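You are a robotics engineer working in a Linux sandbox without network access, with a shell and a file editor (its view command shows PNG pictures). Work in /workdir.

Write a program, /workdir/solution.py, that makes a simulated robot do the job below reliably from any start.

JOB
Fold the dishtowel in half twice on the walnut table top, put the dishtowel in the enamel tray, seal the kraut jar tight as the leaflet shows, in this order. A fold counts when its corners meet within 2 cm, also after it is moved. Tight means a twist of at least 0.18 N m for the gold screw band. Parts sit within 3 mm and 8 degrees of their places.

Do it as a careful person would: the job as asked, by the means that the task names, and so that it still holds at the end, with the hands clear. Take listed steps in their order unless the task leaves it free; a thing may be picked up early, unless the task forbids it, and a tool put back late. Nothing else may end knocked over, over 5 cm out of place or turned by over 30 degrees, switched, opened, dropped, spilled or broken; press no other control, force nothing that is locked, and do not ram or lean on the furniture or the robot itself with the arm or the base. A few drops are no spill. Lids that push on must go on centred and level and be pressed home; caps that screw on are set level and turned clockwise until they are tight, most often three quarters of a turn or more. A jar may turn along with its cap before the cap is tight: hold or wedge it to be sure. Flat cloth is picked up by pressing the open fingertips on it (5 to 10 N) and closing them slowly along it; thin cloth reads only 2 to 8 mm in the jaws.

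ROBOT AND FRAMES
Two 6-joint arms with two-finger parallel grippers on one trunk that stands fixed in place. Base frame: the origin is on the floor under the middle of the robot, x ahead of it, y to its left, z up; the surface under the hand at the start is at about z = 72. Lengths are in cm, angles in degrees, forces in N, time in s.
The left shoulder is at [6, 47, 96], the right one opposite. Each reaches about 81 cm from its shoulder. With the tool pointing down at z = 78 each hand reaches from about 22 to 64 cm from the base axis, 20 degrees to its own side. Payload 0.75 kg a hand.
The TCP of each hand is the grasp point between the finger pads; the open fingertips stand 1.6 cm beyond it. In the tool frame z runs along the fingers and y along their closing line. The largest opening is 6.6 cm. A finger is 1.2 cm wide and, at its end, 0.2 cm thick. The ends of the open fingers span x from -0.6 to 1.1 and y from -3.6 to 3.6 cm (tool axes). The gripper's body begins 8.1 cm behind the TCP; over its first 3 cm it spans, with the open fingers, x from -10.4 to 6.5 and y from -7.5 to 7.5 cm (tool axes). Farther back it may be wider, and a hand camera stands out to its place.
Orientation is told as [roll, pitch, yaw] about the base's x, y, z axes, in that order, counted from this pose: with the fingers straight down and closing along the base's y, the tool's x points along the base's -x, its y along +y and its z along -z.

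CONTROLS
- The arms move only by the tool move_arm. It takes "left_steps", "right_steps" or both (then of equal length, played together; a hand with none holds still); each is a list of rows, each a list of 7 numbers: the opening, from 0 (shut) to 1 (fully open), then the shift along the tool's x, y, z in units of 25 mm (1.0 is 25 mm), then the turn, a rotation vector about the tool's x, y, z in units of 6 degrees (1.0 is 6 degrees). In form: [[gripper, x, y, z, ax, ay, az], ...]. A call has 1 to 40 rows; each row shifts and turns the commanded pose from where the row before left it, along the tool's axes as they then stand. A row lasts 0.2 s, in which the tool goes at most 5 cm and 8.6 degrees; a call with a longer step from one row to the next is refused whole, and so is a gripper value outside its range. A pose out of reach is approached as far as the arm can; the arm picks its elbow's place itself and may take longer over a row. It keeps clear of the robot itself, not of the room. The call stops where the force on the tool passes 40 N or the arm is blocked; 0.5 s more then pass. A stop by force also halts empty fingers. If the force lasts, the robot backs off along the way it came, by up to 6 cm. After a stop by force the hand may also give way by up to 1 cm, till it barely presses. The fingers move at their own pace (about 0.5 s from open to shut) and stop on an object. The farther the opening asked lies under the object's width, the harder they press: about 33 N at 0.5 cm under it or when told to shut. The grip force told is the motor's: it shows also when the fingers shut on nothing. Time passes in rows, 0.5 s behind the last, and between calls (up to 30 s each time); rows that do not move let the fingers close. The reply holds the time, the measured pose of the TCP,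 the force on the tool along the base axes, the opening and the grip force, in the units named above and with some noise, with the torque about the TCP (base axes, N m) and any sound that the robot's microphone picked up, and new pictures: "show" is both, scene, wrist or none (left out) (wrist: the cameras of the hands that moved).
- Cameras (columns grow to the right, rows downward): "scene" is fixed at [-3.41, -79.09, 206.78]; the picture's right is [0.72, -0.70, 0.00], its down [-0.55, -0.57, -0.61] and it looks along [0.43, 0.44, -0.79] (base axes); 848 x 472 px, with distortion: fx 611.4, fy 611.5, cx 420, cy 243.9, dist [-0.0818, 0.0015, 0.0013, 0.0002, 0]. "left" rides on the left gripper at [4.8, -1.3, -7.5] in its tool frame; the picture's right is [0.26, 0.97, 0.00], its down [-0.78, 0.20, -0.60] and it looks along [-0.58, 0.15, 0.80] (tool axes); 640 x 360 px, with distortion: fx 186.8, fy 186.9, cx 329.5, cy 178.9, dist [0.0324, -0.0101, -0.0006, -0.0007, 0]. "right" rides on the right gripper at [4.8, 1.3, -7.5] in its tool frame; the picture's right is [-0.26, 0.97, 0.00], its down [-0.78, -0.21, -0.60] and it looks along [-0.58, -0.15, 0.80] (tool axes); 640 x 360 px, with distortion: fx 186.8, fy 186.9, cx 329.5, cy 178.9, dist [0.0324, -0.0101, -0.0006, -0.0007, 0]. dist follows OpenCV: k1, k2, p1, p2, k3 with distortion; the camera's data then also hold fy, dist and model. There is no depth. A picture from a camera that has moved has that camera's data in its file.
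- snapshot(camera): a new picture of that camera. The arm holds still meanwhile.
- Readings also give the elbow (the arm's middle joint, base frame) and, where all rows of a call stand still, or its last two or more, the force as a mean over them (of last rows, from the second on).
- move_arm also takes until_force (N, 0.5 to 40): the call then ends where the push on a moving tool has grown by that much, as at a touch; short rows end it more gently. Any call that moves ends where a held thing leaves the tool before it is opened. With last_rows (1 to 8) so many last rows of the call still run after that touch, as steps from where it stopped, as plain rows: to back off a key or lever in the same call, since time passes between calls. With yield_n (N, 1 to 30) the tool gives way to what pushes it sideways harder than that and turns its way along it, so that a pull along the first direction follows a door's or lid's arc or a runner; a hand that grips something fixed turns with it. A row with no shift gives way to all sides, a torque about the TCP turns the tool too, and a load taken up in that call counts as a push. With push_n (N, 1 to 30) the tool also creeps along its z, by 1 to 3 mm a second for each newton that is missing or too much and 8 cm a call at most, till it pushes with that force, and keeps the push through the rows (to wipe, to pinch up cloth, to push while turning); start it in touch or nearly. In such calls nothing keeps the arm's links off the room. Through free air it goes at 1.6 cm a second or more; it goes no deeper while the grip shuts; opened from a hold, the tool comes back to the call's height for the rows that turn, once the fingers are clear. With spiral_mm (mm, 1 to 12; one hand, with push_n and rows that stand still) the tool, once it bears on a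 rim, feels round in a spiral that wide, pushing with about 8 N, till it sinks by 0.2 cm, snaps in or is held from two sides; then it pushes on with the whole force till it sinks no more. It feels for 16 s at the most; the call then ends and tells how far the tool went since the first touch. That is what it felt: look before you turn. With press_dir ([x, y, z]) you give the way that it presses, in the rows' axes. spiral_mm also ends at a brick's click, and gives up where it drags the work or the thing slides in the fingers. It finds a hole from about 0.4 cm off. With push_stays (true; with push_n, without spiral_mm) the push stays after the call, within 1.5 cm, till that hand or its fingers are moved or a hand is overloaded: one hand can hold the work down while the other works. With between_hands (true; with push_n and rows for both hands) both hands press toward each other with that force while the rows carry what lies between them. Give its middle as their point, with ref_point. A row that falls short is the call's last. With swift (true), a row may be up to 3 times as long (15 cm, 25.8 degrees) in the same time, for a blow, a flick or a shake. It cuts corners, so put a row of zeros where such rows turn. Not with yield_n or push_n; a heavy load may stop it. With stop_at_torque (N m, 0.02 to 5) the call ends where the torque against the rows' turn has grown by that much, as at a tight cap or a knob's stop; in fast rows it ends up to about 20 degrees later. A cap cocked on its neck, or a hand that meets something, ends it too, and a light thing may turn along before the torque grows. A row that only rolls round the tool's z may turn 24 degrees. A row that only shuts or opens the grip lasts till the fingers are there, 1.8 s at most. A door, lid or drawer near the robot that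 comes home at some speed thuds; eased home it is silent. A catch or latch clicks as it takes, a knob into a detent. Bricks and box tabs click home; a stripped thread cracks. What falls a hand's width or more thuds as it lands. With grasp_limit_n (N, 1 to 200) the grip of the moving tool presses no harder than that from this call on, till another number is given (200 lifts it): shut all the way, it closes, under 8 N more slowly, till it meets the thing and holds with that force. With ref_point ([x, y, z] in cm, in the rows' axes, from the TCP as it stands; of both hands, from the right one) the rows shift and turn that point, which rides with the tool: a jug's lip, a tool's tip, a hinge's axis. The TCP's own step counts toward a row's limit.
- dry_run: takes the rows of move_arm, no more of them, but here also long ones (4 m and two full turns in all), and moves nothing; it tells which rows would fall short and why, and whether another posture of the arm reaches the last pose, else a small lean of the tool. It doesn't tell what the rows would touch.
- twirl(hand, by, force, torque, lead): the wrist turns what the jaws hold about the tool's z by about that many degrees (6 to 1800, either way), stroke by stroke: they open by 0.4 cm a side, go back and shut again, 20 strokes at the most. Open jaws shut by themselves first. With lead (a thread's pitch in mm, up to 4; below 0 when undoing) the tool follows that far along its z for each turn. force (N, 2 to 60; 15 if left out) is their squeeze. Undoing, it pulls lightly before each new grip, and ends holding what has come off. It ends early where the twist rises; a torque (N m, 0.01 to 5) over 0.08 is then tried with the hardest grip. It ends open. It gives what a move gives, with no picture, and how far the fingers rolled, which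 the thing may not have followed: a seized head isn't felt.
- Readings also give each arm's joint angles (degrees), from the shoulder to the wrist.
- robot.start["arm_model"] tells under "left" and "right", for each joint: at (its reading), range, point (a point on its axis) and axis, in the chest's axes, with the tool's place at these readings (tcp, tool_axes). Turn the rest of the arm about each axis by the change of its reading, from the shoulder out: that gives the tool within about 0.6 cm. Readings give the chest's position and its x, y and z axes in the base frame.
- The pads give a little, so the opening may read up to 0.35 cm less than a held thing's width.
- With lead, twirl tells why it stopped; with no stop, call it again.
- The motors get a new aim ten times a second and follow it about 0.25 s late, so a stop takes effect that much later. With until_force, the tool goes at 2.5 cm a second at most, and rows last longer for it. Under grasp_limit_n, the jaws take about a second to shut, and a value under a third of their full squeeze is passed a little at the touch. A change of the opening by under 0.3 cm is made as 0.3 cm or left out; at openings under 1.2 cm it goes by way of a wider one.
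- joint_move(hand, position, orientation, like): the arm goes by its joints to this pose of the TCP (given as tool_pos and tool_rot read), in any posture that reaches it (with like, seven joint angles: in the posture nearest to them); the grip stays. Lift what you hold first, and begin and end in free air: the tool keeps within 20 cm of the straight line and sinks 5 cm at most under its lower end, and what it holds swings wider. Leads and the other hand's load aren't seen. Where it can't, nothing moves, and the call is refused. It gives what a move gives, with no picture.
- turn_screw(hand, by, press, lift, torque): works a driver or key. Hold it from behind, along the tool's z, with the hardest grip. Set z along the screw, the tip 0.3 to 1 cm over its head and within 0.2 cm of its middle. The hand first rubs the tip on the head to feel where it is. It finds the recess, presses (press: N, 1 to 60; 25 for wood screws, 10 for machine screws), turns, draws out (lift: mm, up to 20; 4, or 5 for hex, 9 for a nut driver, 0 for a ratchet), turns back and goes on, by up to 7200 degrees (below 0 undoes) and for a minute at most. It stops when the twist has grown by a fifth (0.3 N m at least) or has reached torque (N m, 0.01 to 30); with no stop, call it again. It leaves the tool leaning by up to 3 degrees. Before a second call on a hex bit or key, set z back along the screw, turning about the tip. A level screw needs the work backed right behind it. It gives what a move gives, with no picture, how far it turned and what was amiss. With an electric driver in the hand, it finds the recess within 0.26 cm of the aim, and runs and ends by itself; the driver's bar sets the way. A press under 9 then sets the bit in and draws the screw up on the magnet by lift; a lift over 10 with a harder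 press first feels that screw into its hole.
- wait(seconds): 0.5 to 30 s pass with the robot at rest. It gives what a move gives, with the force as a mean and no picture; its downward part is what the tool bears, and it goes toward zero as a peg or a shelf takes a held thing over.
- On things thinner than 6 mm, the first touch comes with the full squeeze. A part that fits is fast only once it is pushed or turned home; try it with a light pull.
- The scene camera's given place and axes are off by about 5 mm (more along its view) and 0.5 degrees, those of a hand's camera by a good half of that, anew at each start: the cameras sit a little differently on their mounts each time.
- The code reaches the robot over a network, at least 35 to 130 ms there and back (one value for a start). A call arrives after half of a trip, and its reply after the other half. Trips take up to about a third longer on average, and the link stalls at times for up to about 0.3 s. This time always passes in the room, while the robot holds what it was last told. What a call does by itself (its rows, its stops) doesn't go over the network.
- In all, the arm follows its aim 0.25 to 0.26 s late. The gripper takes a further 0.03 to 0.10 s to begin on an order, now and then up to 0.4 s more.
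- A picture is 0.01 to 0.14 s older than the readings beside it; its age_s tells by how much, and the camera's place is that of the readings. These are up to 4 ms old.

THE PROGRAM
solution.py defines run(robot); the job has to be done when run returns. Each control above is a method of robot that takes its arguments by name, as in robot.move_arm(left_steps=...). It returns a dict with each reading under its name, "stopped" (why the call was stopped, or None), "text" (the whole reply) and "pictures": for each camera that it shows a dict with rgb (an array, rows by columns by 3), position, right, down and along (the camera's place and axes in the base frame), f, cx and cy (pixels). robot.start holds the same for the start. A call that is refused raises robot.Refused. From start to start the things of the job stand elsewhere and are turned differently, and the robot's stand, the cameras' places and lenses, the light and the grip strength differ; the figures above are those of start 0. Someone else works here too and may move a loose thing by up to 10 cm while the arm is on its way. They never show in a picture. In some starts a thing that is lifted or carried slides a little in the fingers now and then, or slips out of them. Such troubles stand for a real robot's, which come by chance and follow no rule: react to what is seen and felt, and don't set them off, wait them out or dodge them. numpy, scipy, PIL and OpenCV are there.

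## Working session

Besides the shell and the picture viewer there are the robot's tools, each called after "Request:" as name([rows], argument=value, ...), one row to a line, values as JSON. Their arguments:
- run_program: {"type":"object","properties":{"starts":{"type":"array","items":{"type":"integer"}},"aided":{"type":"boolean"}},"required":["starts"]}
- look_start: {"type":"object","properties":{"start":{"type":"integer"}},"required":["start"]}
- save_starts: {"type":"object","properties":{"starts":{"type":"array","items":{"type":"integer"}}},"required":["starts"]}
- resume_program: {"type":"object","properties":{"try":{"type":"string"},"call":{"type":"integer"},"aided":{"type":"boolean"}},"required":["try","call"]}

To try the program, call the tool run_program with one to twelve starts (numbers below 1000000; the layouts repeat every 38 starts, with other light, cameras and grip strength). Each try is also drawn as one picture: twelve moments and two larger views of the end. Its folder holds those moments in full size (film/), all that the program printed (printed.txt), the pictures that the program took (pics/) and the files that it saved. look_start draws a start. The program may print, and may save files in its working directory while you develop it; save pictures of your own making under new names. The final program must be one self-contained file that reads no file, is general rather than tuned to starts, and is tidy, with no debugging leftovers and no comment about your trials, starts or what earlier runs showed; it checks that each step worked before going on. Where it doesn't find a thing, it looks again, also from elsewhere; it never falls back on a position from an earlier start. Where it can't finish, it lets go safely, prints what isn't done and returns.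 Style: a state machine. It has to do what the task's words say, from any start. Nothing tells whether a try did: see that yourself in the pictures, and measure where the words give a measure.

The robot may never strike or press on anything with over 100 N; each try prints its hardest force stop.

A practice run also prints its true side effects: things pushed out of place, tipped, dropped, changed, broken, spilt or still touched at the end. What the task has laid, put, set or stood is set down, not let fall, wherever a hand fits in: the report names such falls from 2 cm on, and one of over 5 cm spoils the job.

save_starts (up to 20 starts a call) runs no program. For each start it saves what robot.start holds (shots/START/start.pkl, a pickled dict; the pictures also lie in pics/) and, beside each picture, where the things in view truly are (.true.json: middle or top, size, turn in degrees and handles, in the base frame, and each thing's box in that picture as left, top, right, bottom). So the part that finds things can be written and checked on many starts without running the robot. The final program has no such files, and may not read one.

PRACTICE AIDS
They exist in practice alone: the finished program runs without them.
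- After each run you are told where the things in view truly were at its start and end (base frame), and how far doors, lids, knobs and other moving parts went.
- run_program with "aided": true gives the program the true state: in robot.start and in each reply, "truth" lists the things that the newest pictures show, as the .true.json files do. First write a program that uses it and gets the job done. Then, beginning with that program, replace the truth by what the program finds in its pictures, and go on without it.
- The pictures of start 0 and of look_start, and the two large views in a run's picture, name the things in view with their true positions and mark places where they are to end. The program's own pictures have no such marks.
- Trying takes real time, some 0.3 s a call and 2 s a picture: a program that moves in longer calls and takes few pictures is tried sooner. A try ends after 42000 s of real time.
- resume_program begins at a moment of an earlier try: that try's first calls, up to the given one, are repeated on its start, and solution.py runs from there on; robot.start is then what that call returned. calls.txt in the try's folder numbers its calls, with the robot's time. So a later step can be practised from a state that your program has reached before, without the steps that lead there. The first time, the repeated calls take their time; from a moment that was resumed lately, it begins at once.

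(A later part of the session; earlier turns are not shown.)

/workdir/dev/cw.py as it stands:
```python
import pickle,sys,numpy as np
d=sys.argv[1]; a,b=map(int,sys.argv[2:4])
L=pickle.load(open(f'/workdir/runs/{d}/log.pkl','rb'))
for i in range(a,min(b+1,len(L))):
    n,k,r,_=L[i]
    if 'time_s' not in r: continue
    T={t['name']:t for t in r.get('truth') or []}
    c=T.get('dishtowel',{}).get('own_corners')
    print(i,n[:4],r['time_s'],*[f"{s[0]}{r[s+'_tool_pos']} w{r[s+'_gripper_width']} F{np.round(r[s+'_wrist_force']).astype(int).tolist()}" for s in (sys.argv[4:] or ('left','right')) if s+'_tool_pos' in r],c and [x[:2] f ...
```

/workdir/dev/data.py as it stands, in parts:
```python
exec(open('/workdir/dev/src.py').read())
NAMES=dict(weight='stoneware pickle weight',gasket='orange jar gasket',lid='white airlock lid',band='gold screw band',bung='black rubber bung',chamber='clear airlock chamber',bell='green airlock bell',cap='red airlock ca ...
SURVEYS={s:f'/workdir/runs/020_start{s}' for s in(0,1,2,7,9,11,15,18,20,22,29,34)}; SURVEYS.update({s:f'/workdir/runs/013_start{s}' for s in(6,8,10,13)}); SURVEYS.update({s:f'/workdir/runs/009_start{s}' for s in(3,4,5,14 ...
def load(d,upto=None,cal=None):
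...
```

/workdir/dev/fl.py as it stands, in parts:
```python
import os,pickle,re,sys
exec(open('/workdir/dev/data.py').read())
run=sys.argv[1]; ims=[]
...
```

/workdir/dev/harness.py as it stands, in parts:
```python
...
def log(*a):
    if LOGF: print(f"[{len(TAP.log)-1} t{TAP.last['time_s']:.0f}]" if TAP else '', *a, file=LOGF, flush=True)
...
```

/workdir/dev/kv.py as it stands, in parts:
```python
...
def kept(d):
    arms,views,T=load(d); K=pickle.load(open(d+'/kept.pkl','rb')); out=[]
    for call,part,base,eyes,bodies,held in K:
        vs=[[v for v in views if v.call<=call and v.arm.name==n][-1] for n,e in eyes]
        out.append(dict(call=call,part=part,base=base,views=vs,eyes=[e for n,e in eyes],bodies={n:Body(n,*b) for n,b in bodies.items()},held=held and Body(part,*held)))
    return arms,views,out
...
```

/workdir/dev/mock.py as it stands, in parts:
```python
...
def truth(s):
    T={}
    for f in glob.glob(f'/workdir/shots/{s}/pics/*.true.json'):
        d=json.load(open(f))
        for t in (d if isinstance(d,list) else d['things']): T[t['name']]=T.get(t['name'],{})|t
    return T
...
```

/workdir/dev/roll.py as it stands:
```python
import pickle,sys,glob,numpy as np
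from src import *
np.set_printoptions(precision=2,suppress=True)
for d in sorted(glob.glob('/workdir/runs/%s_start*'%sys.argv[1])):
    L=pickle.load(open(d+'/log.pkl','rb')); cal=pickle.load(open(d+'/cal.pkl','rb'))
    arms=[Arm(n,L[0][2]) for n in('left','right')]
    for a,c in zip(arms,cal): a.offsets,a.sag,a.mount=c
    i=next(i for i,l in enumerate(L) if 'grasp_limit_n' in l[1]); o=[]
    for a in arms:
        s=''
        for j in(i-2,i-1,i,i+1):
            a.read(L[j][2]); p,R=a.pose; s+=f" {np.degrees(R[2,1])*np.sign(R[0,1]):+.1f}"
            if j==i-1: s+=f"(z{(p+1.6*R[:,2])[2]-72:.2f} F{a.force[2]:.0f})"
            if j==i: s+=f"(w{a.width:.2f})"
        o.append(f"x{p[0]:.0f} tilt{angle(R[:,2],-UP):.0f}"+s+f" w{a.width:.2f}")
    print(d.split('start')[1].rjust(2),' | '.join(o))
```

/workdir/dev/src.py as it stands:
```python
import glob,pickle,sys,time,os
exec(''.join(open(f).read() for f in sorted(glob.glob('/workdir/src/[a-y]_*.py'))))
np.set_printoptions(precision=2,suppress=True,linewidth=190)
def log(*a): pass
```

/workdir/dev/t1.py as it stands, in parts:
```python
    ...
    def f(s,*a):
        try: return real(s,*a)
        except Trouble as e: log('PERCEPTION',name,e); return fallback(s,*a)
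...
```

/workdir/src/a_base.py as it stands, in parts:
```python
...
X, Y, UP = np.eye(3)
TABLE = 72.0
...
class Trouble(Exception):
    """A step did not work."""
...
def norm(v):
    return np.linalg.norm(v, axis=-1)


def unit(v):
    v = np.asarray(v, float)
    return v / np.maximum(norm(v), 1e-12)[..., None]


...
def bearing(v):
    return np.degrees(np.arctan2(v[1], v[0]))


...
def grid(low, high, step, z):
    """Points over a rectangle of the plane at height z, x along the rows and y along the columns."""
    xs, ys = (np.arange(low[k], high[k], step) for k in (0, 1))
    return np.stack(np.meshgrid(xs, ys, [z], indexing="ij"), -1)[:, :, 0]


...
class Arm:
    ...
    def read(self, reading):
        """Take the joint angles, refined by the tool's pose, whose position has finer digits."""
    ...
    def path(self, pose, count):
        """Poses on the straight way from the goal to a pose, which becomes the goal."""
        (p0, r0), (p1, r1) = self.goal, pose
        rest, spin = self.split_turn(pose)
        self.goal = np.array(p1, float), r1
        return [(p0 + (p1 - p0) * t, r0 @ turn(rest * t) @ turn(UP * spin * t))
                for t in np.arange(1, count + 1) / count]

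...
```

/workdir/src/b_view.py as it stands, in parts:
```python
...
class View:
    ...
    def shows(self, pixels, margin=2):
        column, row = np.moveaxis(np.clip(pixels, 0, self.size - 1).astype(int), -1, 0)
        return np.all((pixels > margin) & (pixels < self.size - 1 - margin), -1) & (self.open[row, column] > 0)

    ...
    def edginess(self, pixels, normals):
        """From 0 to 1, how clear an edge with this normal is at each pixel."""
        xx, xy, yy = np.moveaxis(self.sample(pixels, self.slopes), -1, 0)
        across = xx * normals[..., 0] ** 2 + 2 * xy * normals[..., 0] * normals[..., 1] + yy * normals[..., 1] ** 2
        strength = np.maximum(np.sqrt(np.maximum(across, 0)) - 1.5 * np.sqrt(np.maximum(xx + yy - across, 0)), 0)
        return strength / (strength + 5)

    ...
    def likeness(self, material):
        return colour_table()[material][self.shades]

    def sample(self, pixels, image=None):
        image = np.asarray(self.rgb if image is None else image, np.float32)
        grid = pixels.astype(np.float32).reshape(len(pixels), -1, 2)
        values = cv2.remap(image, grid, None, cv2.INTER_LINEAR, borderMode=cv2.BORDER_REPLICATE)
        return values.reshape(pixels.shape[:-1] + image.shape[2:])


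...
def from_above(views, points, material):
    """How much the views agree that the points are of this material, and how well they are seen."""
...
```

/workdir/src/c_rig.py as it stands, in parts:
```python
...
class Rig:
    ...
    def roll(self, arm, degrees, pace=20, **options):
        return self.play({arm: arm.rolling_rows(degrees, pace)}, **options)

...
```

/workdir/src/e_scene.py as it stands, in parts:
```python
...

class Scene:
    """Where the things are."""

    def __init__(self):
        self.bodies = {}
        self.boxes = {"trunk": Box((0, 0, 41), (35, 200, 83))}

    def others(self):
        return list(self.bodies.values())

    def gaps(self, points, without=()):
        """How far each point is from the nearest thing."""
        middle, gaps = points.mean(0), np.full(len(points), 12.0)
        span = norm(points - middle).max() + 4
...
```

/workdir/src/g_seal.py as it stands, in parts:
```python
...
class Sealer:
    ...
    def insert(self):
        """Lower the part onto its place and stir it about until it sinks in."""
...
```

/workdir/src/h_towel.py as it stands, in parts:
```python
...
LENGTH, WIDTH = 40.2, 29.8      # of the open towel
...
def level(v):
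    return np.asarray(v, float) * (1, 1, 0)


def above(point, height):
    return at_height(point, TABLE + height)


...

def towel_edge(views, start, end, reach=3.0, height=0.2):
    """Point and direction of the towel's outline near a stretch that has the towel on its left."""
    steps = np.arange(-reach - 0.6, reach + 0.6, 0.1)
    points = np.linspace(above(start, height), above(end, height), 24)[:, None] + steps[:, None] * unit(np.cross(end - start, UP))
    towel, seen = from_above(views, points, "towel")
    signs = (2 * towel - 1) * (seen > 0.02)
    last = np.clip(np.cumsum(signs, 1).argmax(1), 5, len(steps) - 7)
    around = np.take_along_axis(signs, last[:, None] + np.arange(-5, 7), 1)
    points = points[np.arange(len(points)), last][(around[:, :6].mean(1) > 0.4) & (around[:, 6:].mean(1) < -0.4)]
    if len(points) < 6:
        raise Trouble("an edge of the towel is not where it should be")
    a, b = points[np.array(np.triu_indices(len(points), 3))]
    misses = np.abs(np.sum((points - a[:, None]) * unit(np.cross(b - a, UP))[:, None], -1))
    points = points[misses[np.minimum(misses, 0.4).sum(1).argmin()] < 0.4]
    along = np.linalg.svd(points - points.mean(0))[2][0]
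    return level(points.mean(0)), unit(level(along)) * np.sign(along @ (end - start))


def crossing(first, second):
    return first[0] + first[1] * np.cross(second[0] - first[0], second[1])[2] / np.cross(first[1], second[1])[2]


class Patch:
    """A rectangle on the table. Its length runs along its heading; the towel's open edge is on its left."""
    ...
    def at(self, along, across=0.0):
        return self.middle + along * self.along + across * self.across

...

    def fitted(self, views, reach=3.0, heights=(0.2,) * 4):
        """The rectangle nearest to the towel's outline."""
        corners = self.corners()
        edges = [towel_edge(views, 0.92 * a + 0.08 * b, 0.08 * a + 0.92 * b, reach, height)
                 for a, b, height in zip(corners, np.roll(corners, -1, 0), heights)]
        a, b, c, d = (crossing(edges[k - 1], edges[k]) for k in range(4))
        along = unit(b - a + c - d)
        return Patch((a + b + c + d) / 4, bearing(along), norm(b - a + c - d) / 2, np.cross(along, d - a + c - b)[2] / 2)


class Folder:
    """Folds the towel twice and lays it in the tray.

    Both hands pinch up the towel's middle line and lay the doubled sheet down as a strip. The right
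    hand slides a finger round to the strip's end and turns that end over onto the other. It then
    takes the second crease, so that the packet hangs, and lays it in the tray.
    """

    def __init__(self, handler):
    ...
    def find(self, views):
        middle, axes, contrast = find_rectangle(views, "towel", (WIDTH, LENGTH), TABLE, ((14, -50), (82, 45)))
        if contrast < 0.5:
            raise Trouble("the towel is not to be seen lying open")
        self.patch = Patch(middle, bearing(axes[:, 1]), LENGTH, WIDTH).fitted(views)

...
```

```bash
cd /workdir; cat dev/mock.py dev/mockt.py dev/both.sh; cat src/d_body.py
```

```text
"""kinematic mock: planning only"""
import sys,json,glob,pickle,time,traceback,numpy as np
sys.path.insert(0,'/workdir'); import solution as S
from solution import *
def truth(s):
    T={}
    for f in glob.glob(f'/workdir/shots/{s}/pics/*.true.json'):
        d=json.load(open(f))
        for t in (d if isinstance(d,list) else d['things']): T[t['name']]=T.get(t['name'],{})|t
    return T
class Fake:
    class Refused(Exception): pass
    def __init__(s,n):
        s.start=pickle.load(open(f'/workdir/shots/{n}/start.pkl','rb')); s.T=truth(n); s.start['truth']=list(s.T.values())
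        s.arms=[Arm(k,s.start) for k in('left','right')]; s.t=0; s.pics=0; s.bad=[]; s.hold=None; s.minroom=(9,); s.bodies={}
        for k in ['jar']+PARTS:
            t=s.T[NAMES[k]]; ax=turn(UP*t['yaw']*1.7)@turn(X*t['tilt']*(t['tilt']>5))@UP; b=Body(k,np.zeros(3),ax); s.bodies[k]=b.moved(np.array(t['centre'])-b.middle).resting(t['foot_top_z'][0] if t['tilt']<30 else 72)
    def reply(s,show=()):
        r={'time_s':s.t,'stopped':None,'pictures':{}}
        for a in s.arms:
            p,R,_=a.forward(a.q); M=R@POINTING_DOWN; q=np.zeros(7); q[JOINTS]=a.q; n=a.name
            r|={n+'_tool_pos':p,n+'_tool_rot':np.degrees([np.arctan2(M[2,1],M[2,2]),-np.arcsin(M[2,0]),np.arctan2(M[1,0],M[0,0])]),n+'_joint angles':q,n+'_gripper_width':a.width,n+'_wrist_force':np.zeros(3),n+'_wrist_torque':np.zeros(3)}
            if n in show: r['pictures'][n]=s.start['pictures'][n]; s.pics+=1
        return r
    def snapshot(s,camera): return s.reply([camera])
    def move_arm(s,show=None,**k):
        moved=[a for a in s.arms if a.name+'_steps' in k]
        for a in moved:
            b=getattr(S.TAP.rig,a.name); rows=k[a.name+'_steps']; assert len(rows)<=40
            for row in rows:
                p,R=a.command; a.command=p+R@np.array(row[1:4])*2.5,R@turn(np.array(row[4:])*6)
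                q=a.inverse(*a.command,a.q)
                if np.any(q<a.limits[:,0])or np.any(q>a.limits[:,1]) or norm(a.forward(q)[0]-a.command[0])>.1: s.bad.append((len(S.TAP.log),a.name,q.round(),a.command[0].round()))
                a.q=q
                if s.scene and a.name=='left' and not b.push.any():
                    rm=s.scene.room(a.forward(q-b.dead_band(q)[0])[:2],a.width,('peg','jar','neck',s.last))
                    if rm<s.minroom[0]-.1:
                        P=a.forward(q-b.dead_band(q)[0]); P=hand_points(round(a.width,1))[0]@P[1].T+P[0]; al={k:v for k,v in (s.scene.bodies|s.scene.boxes).items() if k not in('peg','jar','neck',s.last)}
                        s.minroom=(float(round(rm,1)),len(S.TAP.log),min(al,key=lambda k:al[k].distance(P).min()),s.last)
            a.q=b.joints_for(*b.goal,a.q); w=rows[-1][0]*JAWS
            if a.name=='left':
                tip=a.pose[0]+a.pose[1][:,2]
                if w<.01 and not s.hold:
                    n=min(s.bodies,key=lambda n:s.bodies[n].distance(tip)); s.hold=s.bodies[n].seen_from(a.pose); s.last=n
                if s.hold:
                    s.bodies[s.hold.name]=s.hold.carried(a.pose)
                    if w>2*GRIPS[s.hold.name][0]: s.hold=None
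                    else: w=2*GRIPS[s.hold.name][0]
            a.width=w if w or a.name=='left' else .3
        s.t+=.2*len(rows)+.6
        return s.reply([a.name for a in moved] if show else ())
def same(b,*a,**k): b.merit=1.; return b
Body.fitted=Body.aligned=same; S.best_shift=lambda *a,**k:(np.zeros(3),1.)
def setup(n):
    F=Fake(n); F.scene=None; F.last=''
    def search(sc,name,views,*a): sc.bodies[name]=F.bodies[name].moved(0); return True
    Scene.search=search
    def rect(views,m,size,z,area):
        t=F.T.get(NAMES[{'lid':'tray'}.get(m,m)])
        if t is None and m=='board': g=F.T[NAMES['gasket']]; return np.array(g['centre'])-6*toward(g['yaw']+90),turn(UP*(g['yaw']+90)),1
        if t is None and os.path.exists(f'/workdir/dev/cal/{n}.v2'): c,_,A=pickle.load(open(f'/workdir/dev/cal/{n}.v2','rb'))[2]; return c,A,1
        if t is None: t=dict(centre=[52,F.T['dishtowel']['own_corners'][0][1]-58,72],yaw=-90)
        return at_height(t.get('centre',t.get('top')),z),turn(UP*(t.get('yaw',-90)+90)),1
    S.find_rectangle=rect
    def cal(rig,force=False):
        sc=Scene(); sc.add_tray([]); L=F.T.get(NAMES['leaflet']) or dict(centre=[F.T[NAMES['table']]['top'][0]+17,F.T[NAMES['table']]['top'][1]+2,0],yaw=-90)
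        A=turn(UP*(L['yaw']+90)); f=at_height(L['centre'],72)-9.65*A[:,0]; sh=A@turn(Y*30)
        f0=f'/workdir/dev/cal/{n}.npy'
        sc.boxes|=find_leaflet(np.load(f0) if os.path.exists(f0) else np.array([f+sh@[0,y,z] for y in np.linspace(-20.5,20.5,9) for z in range(4,28,3)])); F.scene=sc; return sc,[]
    S.cached_calibration=cal
    return F
if __name__=='__main__':
    for n in eval(sys.argv[1]):
        F=setup(n); S.START=n; S.LOGF=open(f'/tmp/mock{n}.txt','w'); S.TAP=S.Tap(F); t=time.time()
        try: S.experiment(S.TAP); o='ok'
        except Exception as e: S.log(traceback.format_exc()); o=repr(e)
        S.LOGF.close(); L=open(f'/tmp/mock{n}.txt').read()
        print(n,o,'t%.0f calls %d pics %d cpu %.0f'%(F.t,len(S.TAP.log),F.pics,time.time()-t),'jar',F.bodies['jar'].foot[:2].round(),'room',F.minroom,'bad',len(F.bad),F.bad[:1],'picks',L.count('gripped'),set(l.split('TROUBLE')[1] for l in L.split('\n') if 'TROUBLE' in l) or '',flush=True)
import sys; sys.argv,arg=sys.argv[:1],sys.argv[1]
from mock import *
exec(open('/workdir/dev/mockd.py').read().split('from mock import *')[1].split('def setT')[0].replace("        sc=Scene()","            if s.scene:\n                rm=s.scene.gaps(hand_points(round(a.width,1))[0]@a.command[1].T+a.command[0],[k for k in s.scene.boxes if k[:4]=='hand']).min()\n                if rm<s.things[0]: s.things=(float(round(rm,1)),len(S.TAP.log),a.name[0])\n        sc=Scene()"))
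S.note=lambda f,tag,v=None:S.log(tag)
S.true_right=lambda f,c:c; S.true_left=lambda f,c,h:c
S.towel_edge=lambda v,a,b,*k:(level(a),unit(level(b-a)))
Patch.fitted=lambda s,*a:s
Folder.left_end=lambda s,v,g:(g.at(0,BREADTH/2),g.heading)
if len(sys.orig_argv)>3: S.PLAN={}
D={k:getattr(S,k) for k in S.KEYS}
for n in eval(arg):
    vars(S).update(D)
    F=setup(n%38); S.START=n; S.LOGF=open(f'/tmp/mock{n}.txt','w'); S.TAP=S.Tap(F); F.near=F.low=F.things=(99,); t0=time.time()
    try: S.experiment(S.TAP); o='ok'
    except Exception as e: S.log(traceback.format_exc()); o=str(e)[:45]
    S.LOGF.close(); L=open(f'/tmp/mock{n}.txt').read(); g=lambda k:' '.join(l.split(k,1)[1].strip()[:m] for l in L.split('\n') if '] '+k in l for m in [{'strip':24}.get(k,99)])
    print(n,o,'t%.0f cpu%.0f'%(F.t,time.time()-t0),'things',F.things,'bad',len(F.bad),F.bad[0][:2] if F.bad else '','| draw',g('draw'),'|',g('strip'),'| roll',g('landing').split(' ')[-1],'| shove',g('shove'),g('on towel'),g('tray'),flush=True)
cd /workdir/dev; export OMP_NUM_THREADS=1; python3 $1 "range(0,19)" d > /tmp/o1 2>&1 & python3 $1 "range(19,38)" d > /tmp/o2 2>&1; wait; cat /tmp/o1 /tmp/o2


# ---------------------------------------------------------------- the jar and its parts

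SHAPES = {      # rings of inner radius, outer radius, bottom and top
    "jar": ((0, 3.9, 0, 0.2), (0, 4.1, 0.2, 7.8), (0, 3.93, 7.8, 8.5), (0, 3.63, 8.5, 9.1), (0, 3.18, 9.1, 9.55),
            (0, 2.55, 9.55, 11.2), (0, 2.07, 11.2, 11.5)),
    "weight": ((0, 1.78, 0, 0.74), (0, 0.475, 0.74, 2.0)),
    "gasket": ((2.13, 2.55, 0, 0.4),),
    "lid": ((0.67, 1.8, 0, 0.5), (0.67, 2.55, 0.5, 0.9), (0.67, 1.19, 0.9, 2.0)),
    "band": ((2.6, 2.88, 0, 1.7), (1.7, 2.88, 1.7, 1.9)),
    "bung": ((0.42, 0.63, 0, 1.0), (0.42, 1.1, 1.0, 1.9)),
    "chamber": ((0, 0.37, 0, 1.4), (0, 1.6, 1.4, 1.6), (1.34, 1.6, 1.6, 5.1), (0, 0.41, 1.6, 4.5)),
    "bell": ((0.78, 0.95, 0, 2.9), (0, 0.95, 2.9, 3.05)),
    "cap": ((1.64, 1.9, 0, 1.35), (0, 1.9, 1.35, 1.58)),
}
PARTS = list(SHAPES)[1:]        # in the leaflet's order
LEANS = {"jar": (), "gasket": (), "weight": (135,), "lid": (125, 180), "bung": (65, 90, 180), "chamber": (20, 90, 180)}


@functools.cache
def outline_samples(name):
    """Rows of radius, height, angle, side (of a contour; 0 on a circle) and length."""
    rings = SHAPES[name]
    circles = [(r, z) for ring in rings for r in ring[:2] for z in ring[2:] if r]
    rows = []
    for r, z in (circle for circle in circles if circles.count(circle) == 1):
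        count = int(16 + 16 * r)
        rows += [(r, z, 2 * np.pi * k / count, 0, 2 * np.pi * r / count) for k in range(count)]
    for _, r, bottom, top in rings:
        count = int(np.ceil((top - bottom) / 0.3))
        rows += [(r, bottom + (top - bottom) * (k + 0.5) / count, 0, side, (top - bottom) / count)
                 for k in range(count) for side in (1, -1)]
    return np.array(rows)


class Body:
    """One of the round things, at a pose given by its foot and its axis."""

    def __init__(self, name, foot, axis=UP):
        self.name, self.foot, self.axis = name, np.array(foot, float), unit(axis)
        self.rings = np.array(SHAPES[name])
        self.radius, self.height = self.rings[:, 1].max(), self.rings[:, 3].max()
        self.middle = self.at(self.height / 2)
        self.lean = angle(self.axis, UP)
        self.merit = 0.0

    def at(self, height):
        return self.foot + self.axis * height

    def moved(self, shift, rotation=np.eye(3)):
        """The body turned about its middle and shifted."""
        axis = rotation @ self.axis
        return Body(self.name, self.middle + shift - axis * self.height / 2, axis)

    def bottom(self):
        heights = self.rings[:, 2:] * self.axis[2] - self.rings[:, 1:2] * norm(self.axis[:2])
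        return self.foot[2] + heights.min()

    def resting(self, z):
        return self.moved(UP * (z - self.bottom()))

    def carried(self, pose):
        """The body, given in a tool's frame, with the tool at this pose."""
        return Body(self.name, pose[0] + pose[1] @ self.foot, pose[1] @ self.axis)

    def seen_from(self, pose):
        return Body(self.name, (self.foot - pose[0]) @ pose[1], self.axis @ pose[1])

    def distance(self, points):
        height = (points - self.foot) @ self.axis
        radius = norm(points - self.at(height[..., None]))
        _, outer, bottom, top = self.rings.T
        beside, beyond = radius[..., None] - outer, np.abs(height[..., None] - (top + bottom) / 2) - (top - bottom) / 2
        return box_distance(np.stack([beside, beyond], -1)).min(-1)

    def hull(self):
        return np.vstack([self.circle(outer, z, int(8 + 4 * outer))
                          for _, outer, bottom, top in self.rings for z in np.linspace(bottom, top, int(top - bottom) + 2)])

    def circle(self, radius, height, count=12):
        angles = np.linspace(0, 2 * np.pi, count, endpoint=False)
        return self.at(height) + radius * np.c_[np.cos(angles), np.sin(angles), 0 * angles] @ swing(UP, self.axis).T

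    def hides(self, points, eye):
        rays = unit(eye - points)
        start = points + 0.09 * rays - self.foot
        height, climb = start @ self.axis, rays @ self.axis + 1e-9
        start, rays = start - height[:, None] * self.axis, rays - climb[:, None] * self.axis
        nearest = -np.sum(start * rays, 1) / (np.sum(rays * rays, 1) + 1e-9)
        hidden = np.zeros(len(points), bool)
        for inner, outer, bottom, top in self.rings:
            enter, leave = np.sort([(bottom + 0.03 - height) / climb, (top - 0.03 - height) / climb], 0)
            enter = np.maximum(enter, 0)
            least, first, last = (norm(start + t[:, None] * rays) for t in (np.clip(nearest, enter, leave), enter, leave))
            hidden |= (leave > enter) & (least < outer - 0.03) & (np.maximum(first, last) > inner + 0.03)
        return hidden

    def edges(self, view, others):
        """Points, tangents and lengths of the edges that a view should show."""
        radius, height, phase, side, length = outline_samples(self.name).T
        toward_eye = np.cross(self.axis, np.cross(view.eye - self.foot, self.axis))
        front, beside = unit(toward_eye), unit(np.cross(self.axis, toward_eye))
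        phase = (phase + side * np.arccos(np.minimum(radius / norm(toward_eye), 1)))[:, None]
        points = self.at(height[:, None]) + radius[:, None] * (np.cos(phase) * front + np.sin(phase) * beside)
        tangents = np.where(side[:, None] != 0, self.axis, np.cos(phase) * beside - np.sin(phase) * front)
        seen = view.shows(view.project(points)) & ((side == 0) | (radius < norm(toward_eye)))
        for body in [self] + self.behind(view, others):
            seen &= ~body.hides(points, view.eye)
        if self.name == "jar":      # of the glass only the silhouette shows
            seen &= ~self.hides(points, 2 * points - view.eye)
        return points[seen], tangents[seen], length[seen]

    def behind(self, view, others):
        """The other bodies that may be in the way."""
        sight = unit(self.middle - view.eye)
        return [other for other in others if other.name != self.name
                and norm(np.cross(other.middle - view.eye, sight)) < self.size() + other.size()]

    def size(self):
        return np.hypot(self.radius, self.height / 2)

    def best_views(self, views, others, count=4):
        worth = [self.edges(view, others)[2].sum() / norm(view.eye - self.middle) ** 1.5 for view in views]
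        return [views[k] for k in np.argsort(worth)[::-1][:count] if worth[k] > 0.3 * max(worth)]

    def merits(self, views, others, shifts=np.zeros((1, 3))):
        """How well the edges and the colour agree with the views, for each of these shifts."""
        inner = np.vstack([self.circle((a + b) / 2, (c + d) / 2) for a, b, c, d in self.rings])
        total = np.zeros(len(shifts))
        for view in views:
            points, tangents, length = self.edges(view, others)
            if len(points) < 8:
                continue
            pixels, normals = view.normals(points, tangents)
            length = length * norm(np.cross(tangents, unit(points - view.eye)))
            clarity = view.edginess(pixels + np.tensordot(shifts, view.flow(points), 1), normals)
            total += (clarity - 0.2) @ length / (0.6 * length.sum() + min(4 * self.size(), 12))
            pixels = view.project(inner)
            colour = view.sample(pixels + np.tensordot(shifts, view.flow(inner), 1), view.likeness(self.name))
            total += 0.4 * (colour * view.shows(pixels)).mean(1)
        return total / max(len(views), 1)

    def aligned(self, views, others, span=1.2, frame=np.eye(3)):
        """The body slid along the frame's first two axes to where it agrees best."""
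        shift, merit = best_shift([self], views, others, span, frame)
        body = self.moved(shift)
        body.merit = merit
        return body

    def fitted(self, views, others, slack, reaches=(4, 3, 2, 2, 1.5, 1.5), frame=np.eye(3)):
        """The body fitted to the edges in the views; slack is the doubt in shift and turn along the frame's axes."""
        body, change = self, np.zeros(6)
        for reach in reaches:
            system = np.diag(np.asarray(slack, float) ** -2)
            slope = -system @ change
            for view in views:
                points, tangents, length = body.edges(view, others)
                if len(points) < 8:
                    continue
                pixels, normals = view.normals(points, tangents)
                offset, weight = view.nearest_edges(pixels, normals, reach)
                pull = np.sum(view.flow(points) * normals, 2).T @ frame
                rows = np.c_[pull, np.radians(np.cross((points - body.middle) @ frame, pull))]
                weight *= 3 * length / (1 + (offset / (0.4 * reach)) ** 2) ** 2
                system += rows.T * weight @ rows
                slope += rows.T @ (weight * offset)
            change = change + np.linalg.solve(system, slope)
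            body = self.moved(frame @ change[:3], turn(frame @ change[3:]))
        body.merit = body.merits(views, others)[0]
        return body


def best_shift(bodies, views, others, span, frame=np.eye(3)):
    """The common shift along the frame's first two axes with which the bodies agree best, and its merit."""
    shifts = grid((-span, -span), (1.01 * span, 1.01 * span), span / 8, 0).reshape(-1, 3) @ frame.T
    merits = np.mean([body.merits(views, others, shifts) for body in bodies], 0)
    return shifts[merits.argmax()], merits.max()


def likely_spots(name, views, low, high, count):
    """Places where the views show a patch of a body's colour and size."""
    body = Body(name, np.zeros(3))
    heights = {"gasket": [2.6], "chamber": [2.2], "jar": [1, 4, 7]}.get(name, [0.6 * body.height])
    layers = [grid(low, high, 0.25, TABLE + height) for height in heights]
    points, (likeness, seen) = np.mean(layers, 0), np.mean([from_above(views, layer, name) for layer in layers], 0)
    distance = norm(grid((-6, -6), (6.01, 6.01), 0.25, 0))
    inside = (distance < body.radius - 0.1) & (distance > body.rings[-1, 0] * (name in ("gasket", "band")))
    around = (distance > body.radius + 0.4) & (distance < body.radius + 1.5)
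    contrast = cv2.filter2D(likeness, -1, inside / inside.sum() - around / around.sum() / len(layers)) * np.minimum(seen / 0.3, 1)
    peaks = (contrast == ndimage.maximum_filter(contrast, 11)) & (contrast > 0.03)
    return points[peaks][np.argsort(-contrast[peaks])[:count]]


def identify(name, spot, views, others):
    """The pose of a body near a spot that agrees best with the views."""
    floors = {"gasket": (0, 2.2), "jar": (0,)}.get(name, (0, 1.0))
    leans = [(0, 0)] + [(lean, heading) for lean in LEANS.get(name, (90, 180))
                        for heading in range(0, 360, 360 if lean == 180 else 30)]
    guesses = [Body(name, spot, turn(np.cross(UP, toward(heading)) * lean) @ UP) for lean, heading in leans]
    guesses = [guess.moved(spot - guess.middle).resting(TABLE + floor) for guess in guesses
               for floor in (floors if guess.lean < 30 else floors[:1])]
    views = guesses[0].best_views(views, others)
    if name == "jar":
        guesses = [guesses[0].aligned(views, others, 2.4)]
    guesses = sorted((guess.aligned(views, others) for guess in guesses), key=lambda guess: -guess.merit)
    level = [guess for guess in guesses if guess.lean in (0, 180)]
    fits = [guess.fitted(views, others, (1, 1, 0.2, 0.3, 0.3, 1)) for guess in level[:2]]
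    for guess in [guess for guess in guesses if guess not in level][:3]:
        fits.append(guess.fitted(views, others, (1, 1, 0.2, 4, 4, 15)))
        fits[-1].merit -= 0.03
    return max(fits, key=lambda fit: fit.merit - (0.12 if name in ("bell", "cap") else 0.06) * (fit.lean > 150))
```

```bash
cd /workdir; cp src/h_towel.py dev/old_h_towel_034.py; python3 - <<'E'
import re
p='src/h_towel.py'; s=open(p).read()
a=s.index('def towel_edge'); b=s.index('def crossing')
s=s[:a]+'''def edge_points(views, start, end, reach, height):
    """Points of the towel's outline near a stretch that has the towel on its left."""
    steps = np.arange(-reach - 0.6, reach + 0.6, 0.1)
    points = np.linspace(above(start, height), above(end, height), 30)[:, None] + steps[:, None] * unit(np.cross(end - start, UP))
    towel, seen = from_above(views, points, "towel")
    signs = (2 * towel - 1) * (seen > 0.02)
    last = np.clip(np.cumsum(signs, 1).argmax(1), 5, len(steps) - 7)
    around = np.take_along_axis(signs, last[:, None] + np.arange(-5, 7), 1)
    return level(points[np.arange(len(points)), last][(around[:, :6].mean(1) > 0.4) & (around[:, 6:].mean(1) < -0.4)])


def towel_edge(views, start, end, reach=3.0, height=0.2):
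    """Point and direction of the straight line that most of those points lie on."""
    points = edge_points(views, start, end, reach, height)
    if len(points) < 7:
        raise Trouble("an edge of the towel is not where it should be")
    a, b = points[np.array(np.triu_indices(len(points), 3))]
    misses = np.abs(np.sum((points - a[:, None]) * unit(np.cross(b - a, UP))[:, None], -1))
    points = points[misses[np.minimum(misses, 0.4).sum(1).argmin()] < 0.4]
    along = np.linalg.svd(points - points.mean(0))[2][0]
    return points.mean(0), unit(along) * np.sign(along @ (end - start))


'''+s[b:]
a=s.index('    def fitted(self, views, reach=3.0'); b=s.index('class Folder')
s=s[:a]+'''    def sides(self):
        corners = self.corners()
        return [(0.92 * a + 0.08 * b, 0.08 * a + 0.92 * b) for a, b in zip(corners, np.roll(corners, -1, 0))]

    def fitted(self, views, heights):
        """The rectangle nearest to the towel's outline, whose sides lie at these heights."""
        edges = [towel_edge(views, *side, 3, height) for side, height in zip(self.sides(), heights)]
        a, b, c, d = (crossing(edges[k - 1], edges[k]) for k in range(4))
        along = unit(b - a + c - d)
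        return Patch((a + b + c + d) / 4, bearing(along), norm(b - a + c - d) / 2, np.cross(along, d - a + c - b)[2] / 2)

    def placed(self, views):
        """The same rectangle, shifted and turned onto the towel's outline."""
        patch, sides = self, [edge_points(views, *side, 3, 0.2) for side in self.sides()]
        points, side = np.vstack(sides), np.repeat(range(4), [len(side) for side in sides])
        lengthwise, sign = side % 2 == 0, np.array([-1, 1, 1, -1])[side]
        for scale in (3, 2, 1, 0.6, 0.4, 0.4):
            along, across = (points - patch.middle) @ patch.along, (points - patch.middle) @ patch.across
            misses = np.where(lengthwise, across - sign * self.breadth / 2, along - sign * self.length / 2)
            rows = np.c_[~lengthwise, lengthwise, lengthwise * np.radians(along)]
            weighted = rows.T / (1 + (misses / scale) ** 2)
            change = np.linalg.solve(weighted @ rows + 0.01 * np.eye(3), weighted @ misses)
            patch = Patch(patch.at(*change[:2]), patch.heading + change[2], self.length, self.breadth)
        if np.bincount(side[np.abs(misses) < 0.8], minlength=4).min() < 5:
            raise Trouble("the towel is not where it was")
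        return patch


'''+s[b:]
s=s.replace("Patch(middle, bearing(axes[:, 1]), LENGTH, WIDTH).fitted(views)","Patch(middle, bearing(axes[:, 1]), LENGTH, WIDTH).placed(views).placed(views)")
open(p,'w').write(s)
p='src/e_scene.py'; s=open(p).read()
s=s.replace('''class Scene:
    """Where the things are."""

    def __init__(self):
        self.bodies = {}
''','''def find_near_edge(views):
    """The x of the table's near edge: the line that all views show at the same place."""
    points, total, count = grid((14, -45), (36, 45), 0.25, TABLE)[:, ::8], 0, 0
    for view in views:
        pixels, normals = view.normals(points, Y)
        shown = view.shows(pixels, 6) & (view.eye[0] - points[..., 0] > -12)
        shown &= ndimage.maximum_filter1d(view.sample(pixels, view.likeness("towel")), 9, 0) < 0.3
        total, count = total + (shown * view.edginess(pixels, normals)).sum(1), count + shown.sum(1)
    clarity = total / (count + 20)
    return points[np.argmax(clarity - ndimage.median_filter(clarity, 13)), 0, 0], np.sort(clarity - ndimage.median_filter(clarity, 13))[[-1,-5,-8]]


class Scene:
    """Where the things are."""

    def __init__(self):
        self.bodies, self.near_edge = {}, None
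''')
open(p,'w').write(s)
E
cat > dev/tf.py <<'E'
import os,pickle,re,sys
exec(open('/workdir/dev/data.py').read())
sys.path.insert(0,'/workdir/dev'); from lay import truth
class F: pass
for s,d in sorted(SURVEYS.items()):
    arms,views,T=load(d); views=[v for v in views if v.call<=14][:28]; T=truth(s); C=np.array(T['dishtowel']['own_corners']); f=F(); t0=time.time()
    try: Folder.find(f,views); p=f.patch; o=(p.middle-C.mean(0))[:2],round(p.heading-bearing(C[0]-C[1]+C[3]-C[2]),1)
    except Trouble as e: o=e
    t1=time.time(); print(s,len(views),o,'edge',T['walnut table top']['top'][0]-34.5,find_near_edge(views),round(t1-t0,1),round(time.time()-t1,1),flush=True)
E
cat > dev/tf2.py <<'E'
import os,pickle,re,sys
exec(open('/workdir/dev/data.py').read())
for s in (0,2,3,4,5,6,7,8,11,13,14,44):
    d=f'/workdir/runs/034_start{s}'; arms,views,T=load(d); K={}
    for k in pickle.load(open(d+'/kept.pkl','rb')): K.setdefault(k[1],k)
    for a,c in zip(arms,pickle.load(open(f'/workdir/dev/cal/{s}.v2','rb'))[0]): a.white=c[3]
    i,_,p,C,H=K['flat']; vs=[v for v in views if i-1<=v.call<=i]; hd=bearing(C[0]-C[1]+C[3]-C[2])
    p=Patch(C.mean(0)+[1,-1,0],hd+2,LENGTH,WIDTH).placed(vs); print(s,(p.middle-C.mean(0))[:2],round(p.heading-hd,1))
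E
export OMP_NUM_THREADS=1; python3 dev/tf.py > /tmp/o1 2>&1 & python3 dev/tf2.py; wait; cat /tmp/o1
```

```text
0 [ 0.29 -0.39] -0.6
2 [-0.1  -0.82] -1.5
3 [ 0.06 -0.15] -0.9
4 [ 0.39 -0.33] -1.0
5 [-0.11 -0.59] -1.5
6 [ 0.43 -0.69] -1.3
7 [ 0.22 -0.34] -0.7
8 [ 0.83 -0.08] -0.9
11 [ 0.28 -0.33] 0.0
13 [ 0.46 -0.29] -0.8
14 [ 0.07 -0.3 ] -0.4
44 [ 0.33 -0.75] -1.2
0 28 (array([ 0.45, -0.37]), np.float64(-0.8)) edge 29.5 (np.float64(29.25), array([0.27, 0.13, 0.09])) 3.2 0.6
1 28 (array([ 0.35, -0.33]), np.float64(-0.9)) edge 29.5 (np.float64(29.25), array([0.37, 0.12, 0.11])) 0.9 0.5
2 28 (array([ 0.15, -0.8 ]), np.float64(-1.7)) edge 24.5 (np.float64(24.0), array([0.29, 0.11, 0.05])) 0.9 0.5
3 28 (array([ 0.19, -0.13]), np.float64(-1.0)) edge 24.5 (np.float64(24.25), array([0.32, 0.14, 0.11])) 0.8 0.4
4 28 (array([ 0.54, -0.37]), np.float64(-1.2)) edge 24.5 (np.float64(24.5), array([0.33, 0.07, 0.06])) 0.8 0.4
5 28 (array([ 0.1 , -0.58]), np.float64(-1.4)) edge 24.5 (np.float64(23.75), array([0.38, 0.07, 0.05])) 0.8 0.4
6 28 (array([ 0.67, -0.69]), np.float64(-1.4)) edge 24.5 (np.float64(24.5), array([0.42, 0.14, 0.07])) 0.8 0.4
7 28 (array([ 0.51, -0.31]), np.float64(-0.9)) edge 24.5 (np.float64(24.5), array([0.35, 0.08, 0.06])) 0.8 0.4
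8 28 (array([ 1.08, -0.12]), np.float64(-0.6)) edge 24.5 (np.float64(24.5), array([0.21, 0.08, 0.07])) 0.8 0.4
9 28 (array([ 0.41, -0.45]), np.float64(-1.1)) edge 24.5 (np.float64(24.25), array([0.42, 0.1 , 0.06])) 0.8 0.4
10 28 (array([ 0.35, -0.47]), np.float64(-1.0)) edge 24.5 (np.float64(24.25), array([0.42, 0.13, 0.11])) 0.9 0.4
11 28 (array([ 0.56, -0.27]), np.float64(-0.7)) edge 19.5 (np.float64(19.0), array([0.18, 0.07, 0.06])) 0.8 0.4
13 28 (array([ 0.7 , -0.31]), np.float64(-0.9)) edge 19.5 (np.float64(19.75), array([0.2, 0.1, 0.1])) 0.8 0.4
14 28 (array([ 0.07, -0.22]), np.float64(-0.6)) edge 24.5 (np.float64(24.25), array([0.41, 0.08, 0.06])) 0.8 0.4
15 28 (array([0.64, 0.18]), np.float64(-0.6)) edge 29.5 (np.float64(29.5), array([0.3 , 0.11, 0.1 ])) 0.8 0.4
18 28 (array([ 0.61, -0.41]), np.float64(-1.2)) edge 29.5 (np.float64(29.5), array([0.39, 0.12, 0.09])) 0.8 0.4
20 28 (array([0.01, 0.3 ]), np.float64(-0.0)) edge 24.5 (np.float64(24.0), array([0.12, 0.08, 0.06])) 0.9 0.5
22 28 (array([ 0.64, -0.85]), np.float64(-1.8)) edge 29.5 (np.float64(29.5), array([0.19, 0.09, 0.05])) 0.8 0.4
29 28 (array([ 1.13, -0.99]), np.float64(-1.9)) edge 19.5 (np.float64(19.5), array([0.2 , 0.11, 0.08])) 0.8 0.4
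34 28 (array([ 0.74, -0.04]), np.float64(-0.6)) edge 29.5 (np.float64(29.5), array([0.4 , 0.17, 0.11])) 0.8 0.4
```

```bash
cd /workdir; sed -i 's/    return points\[np.argmax(clarity - ndimage.median_filter(clarity, 13)), 0, 0\].*/    return points[np.argmax(clarity - ndimage.median_filter(clarity, 13)), 0, 0]/' src/e_scene.py; cat > dev/tf3.py <<'E'
import os,pickle,re,sys
exec(open('/workdir/dev/data.py').read())
sys.path.insert(0,'/workdir/dev'); from lay import truth
class F: pass
for s in (3,8,5):
    arms,views,T=load(SURVEYS[s]); views=[v for v in views if v.call<=14][:28]; f=F(); Folder.find(f,views); p=f.patch; c=p.corners()
    for k in (0,2,1,3):
        P=edge_points(views,c[k],c[(k+1)%4],2,.15)-p.middle; a,b=P@p.along,P@p.across
        if k%2: a,b=b,a
        o=np.argsort(a); print(s,['far','left','near','right'][k],np.interp(np.linspace(-.48,.48,9)*(LENGTH if k%2==0 else WIDTH),a[o],b[o]))
E
OMP_NUM_THREADS=1 python3 dev/tf3.py; cd dev; python3 roll.py 034; cd ..; python3 dev/cw.py 034_start8 9 15 left | cut -c1-220
```

```text
3 far [-14.6  -14.7  -14.7  -14.9  -15.35 -15.1  -14.7  -14.61 -13.93]
3 near [14.9  15.1  14.79 14.4  14.5  14.3  14.59 15.39 15.56]
3 left [20.2  19.89 19.65 19.8  20.   20.   20.   20.29 20.74]
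3 right [-19.9  -19.9  -19.95 -20.2  -20.3  -20.   -19.55 -19.31 -19.4 ]
8 far [-14.8  -15.   -14.85 -15.1  -15.6  -15.3  -14.85 -14.81 -14.3 ]
8 near [15.1  15.59 15.15 14.8  14.85 14.6  14.79 15.69 15.8 ]
8 left [20.   19.79 19.6  19.8  19.95 20.   20.   20.29 20.64]
8 right [-19.8  -19.8  -19.9  -20.1  -20.25 -20.   -19.55 -19.3  -19.3 ]
5 far [-14.8  -14.9  -14.8  -15.   -15.55 -15.3  -14.8  -14.61 -14.2 ]
5 near [15.1  15.49 14.99 14.7  14.8  14.6  14.79 15.59 15.7 ]
5 left [20.   19.79 19.6  19.7  19.95 20.   20.   20.19 20.64]
5 right [-19.8  -19.8  -19.85 -20.1  -20.2  -19.9  -19.51 -19.3  -19.36]
 0 x49 tilt0 +0.0 -0.1(z0.12 F14) -0.3(w0.23) -0.1 w0.21 | x49 tilt0 -0.0 +0.3(z0.16 F15) +0.1(w0.21) +0.2 w0.20
11 x41 tilt0 -0.0 -0.1(z-0.01 F13) -0.3(w0.67) -0.2 w0.22 | x41 tilt0 +0.1 +0.1(z0.06 F12) +0.0(w0.43) -0.2 w0.19
13 x41 tilt0 -0.0 +0.1(z-0.01 F11) -0.0(w0.46) +0.3 w0.21 | x41 tilt0 -0.0 -0.1(z0.02 F13) -0.2(w0.42) +0.1 w0.21
14 x48 tilt0 +0.1 -0.2(z-0.07 F11) -0.3(w0.50) -0.0 w0.18 | x47 tilt0 -0.0 -0.2(z0.08 F12) -0.1(w0.22) +0.2 w0.22
 2 x44 tilt0 +0.3 -0.2(z0.14 F14) -0.4(w0.48) -0.0 w0.21 | x42 tilt0 +0.2 +0.6(z0.25 F15) +0.4(w0.63) +0.1 w0.21
 3 x46 tilt0 +0.1 +0.1(z0.01 F13) -0.1(w0.21) -0.2 w0.21 | x45 tilt0 -0.0 +0.0(z-0.03 F15) +0.1(w0.46) -0.1 w0.19
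 4 x46 tilt0 -0.1 +0.5(z0.29 F17) +0.4(w2.96) +0.4 w0.25 | x46 tilt1 -0.3 +0.4(z0.27 F14) +0.5(w2.96) +0.6 w0.23
44 x46 tilt1 -0.2 +0.3(z0.15 F14) +0.0(w0.82) +0.5 w0.21 | x47 tilt0 +0.2 +0.2(z0.18 F14) +0.2(w0.82) +0.0 w0.21
 5 x43 tilt0 +0.0 +0.4(z0.34 F15) +0.4(w0.70) -0.0 w0.20 | x44 tilt0 +0.0 +0.1(z0.28 F14) +0.3(w0.60) -0.0 w0.20
 6 x46 tilt0 -0.1 +0.2(z0.24 F16) +0.1(w0.68) +0.2 w0.20 | x47 tilt0 +0.2 +0.1(z0.24 F13) +0.0(w0.60) -0.0 w0.20
 7 x44 tilt0 -0.0 +0.3(z0.22 F14) +0.2(w0.66) +0.1 w0.20 | x45 tilt1 -0.1 +0.2(z0.28 F14) +0.2(w0.82) +0.5 w0.20
 8 x45 tilt6 +0.1 +0.2(z0.50 F15) +0.1(w0.20) +0.3 w0.19 | x43 tilt0 -0.1 +0.5(z0.47 F14) +0.2(w0.65) -0.3 w0.20
10 move 26.3 l[44.41, 4.02, 75.85] w6.0 F[-10, 10, -2] [[28.4, 9.9], [28.0, -30.3], [57.7, -31.6], [58.1, 8.7]] 
11 move 27.5 l[44.4, 3.88, 75.84] w6.0 F[-11, 11, 0] [[28.4, 9.9], [28.0, -30.3], [57.7, -31.6], [58.1, 8.7]] 
12 move 28.6 l[44.5, 3.8, 76.11] w6.0 F[1, -1, -2] [[28.4, 9.9], [28.0, -30.3], [57.7, -31.6], [58.1, 8.7]] 
13 move 30.8 l[44.54, 3.81, 73.43] w5.98 F[9, -10, 15] [[28.5, 10.0], [28.0, -30.3], [57.7, -31.6], [58.1, 8.7]] 
14 move 39.2 l[44.56, 3.97, 73.41] w0.2 F[5, -3, 16] [[30.2, 9.7], [30.5, -30.5], [55.5, -31.1], [54.7, 8.9]] 
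15 move 41.2 l[44.57, 3.67, 74.8] w0.19 F[15, -17, -7] [[30.2, 9.8], [30.1, -30.4], [55.6, -31.1], [54.6, 9.0]] 
```

```bash
cd /workdir; cat > dev/dist.py <<'E'
import pickle,glob,sys,numpy as np
for d in sorted(glob.glob('/workdir/runs/%s_start*'%sys.argv[1])):
    try: L=pickle.load(open(d+'/log.pkl','rb'))
    except Exception: continue
    T={};o=[]
    for i,e in enumerate(L):
        for t in e[2].get('truth') or []:
            c=t.get('centre',t.get('top')); n=t['name']
            if c is None or n=='dishtowel': continue
            if n in T and np.linalg.norm(np.subtract(c,T[n])[:2])>1.5: o.append(f"{n.split()[-1]}@{i}:{np.subtract(c,T[n]).round().tolist()}")
            T[n]=c
    if o: print(d[14:],o[:4],flush=True)
E
timeout 500 python3 dev/dist.py '03[0-4]'
```

```text
(no output)
```

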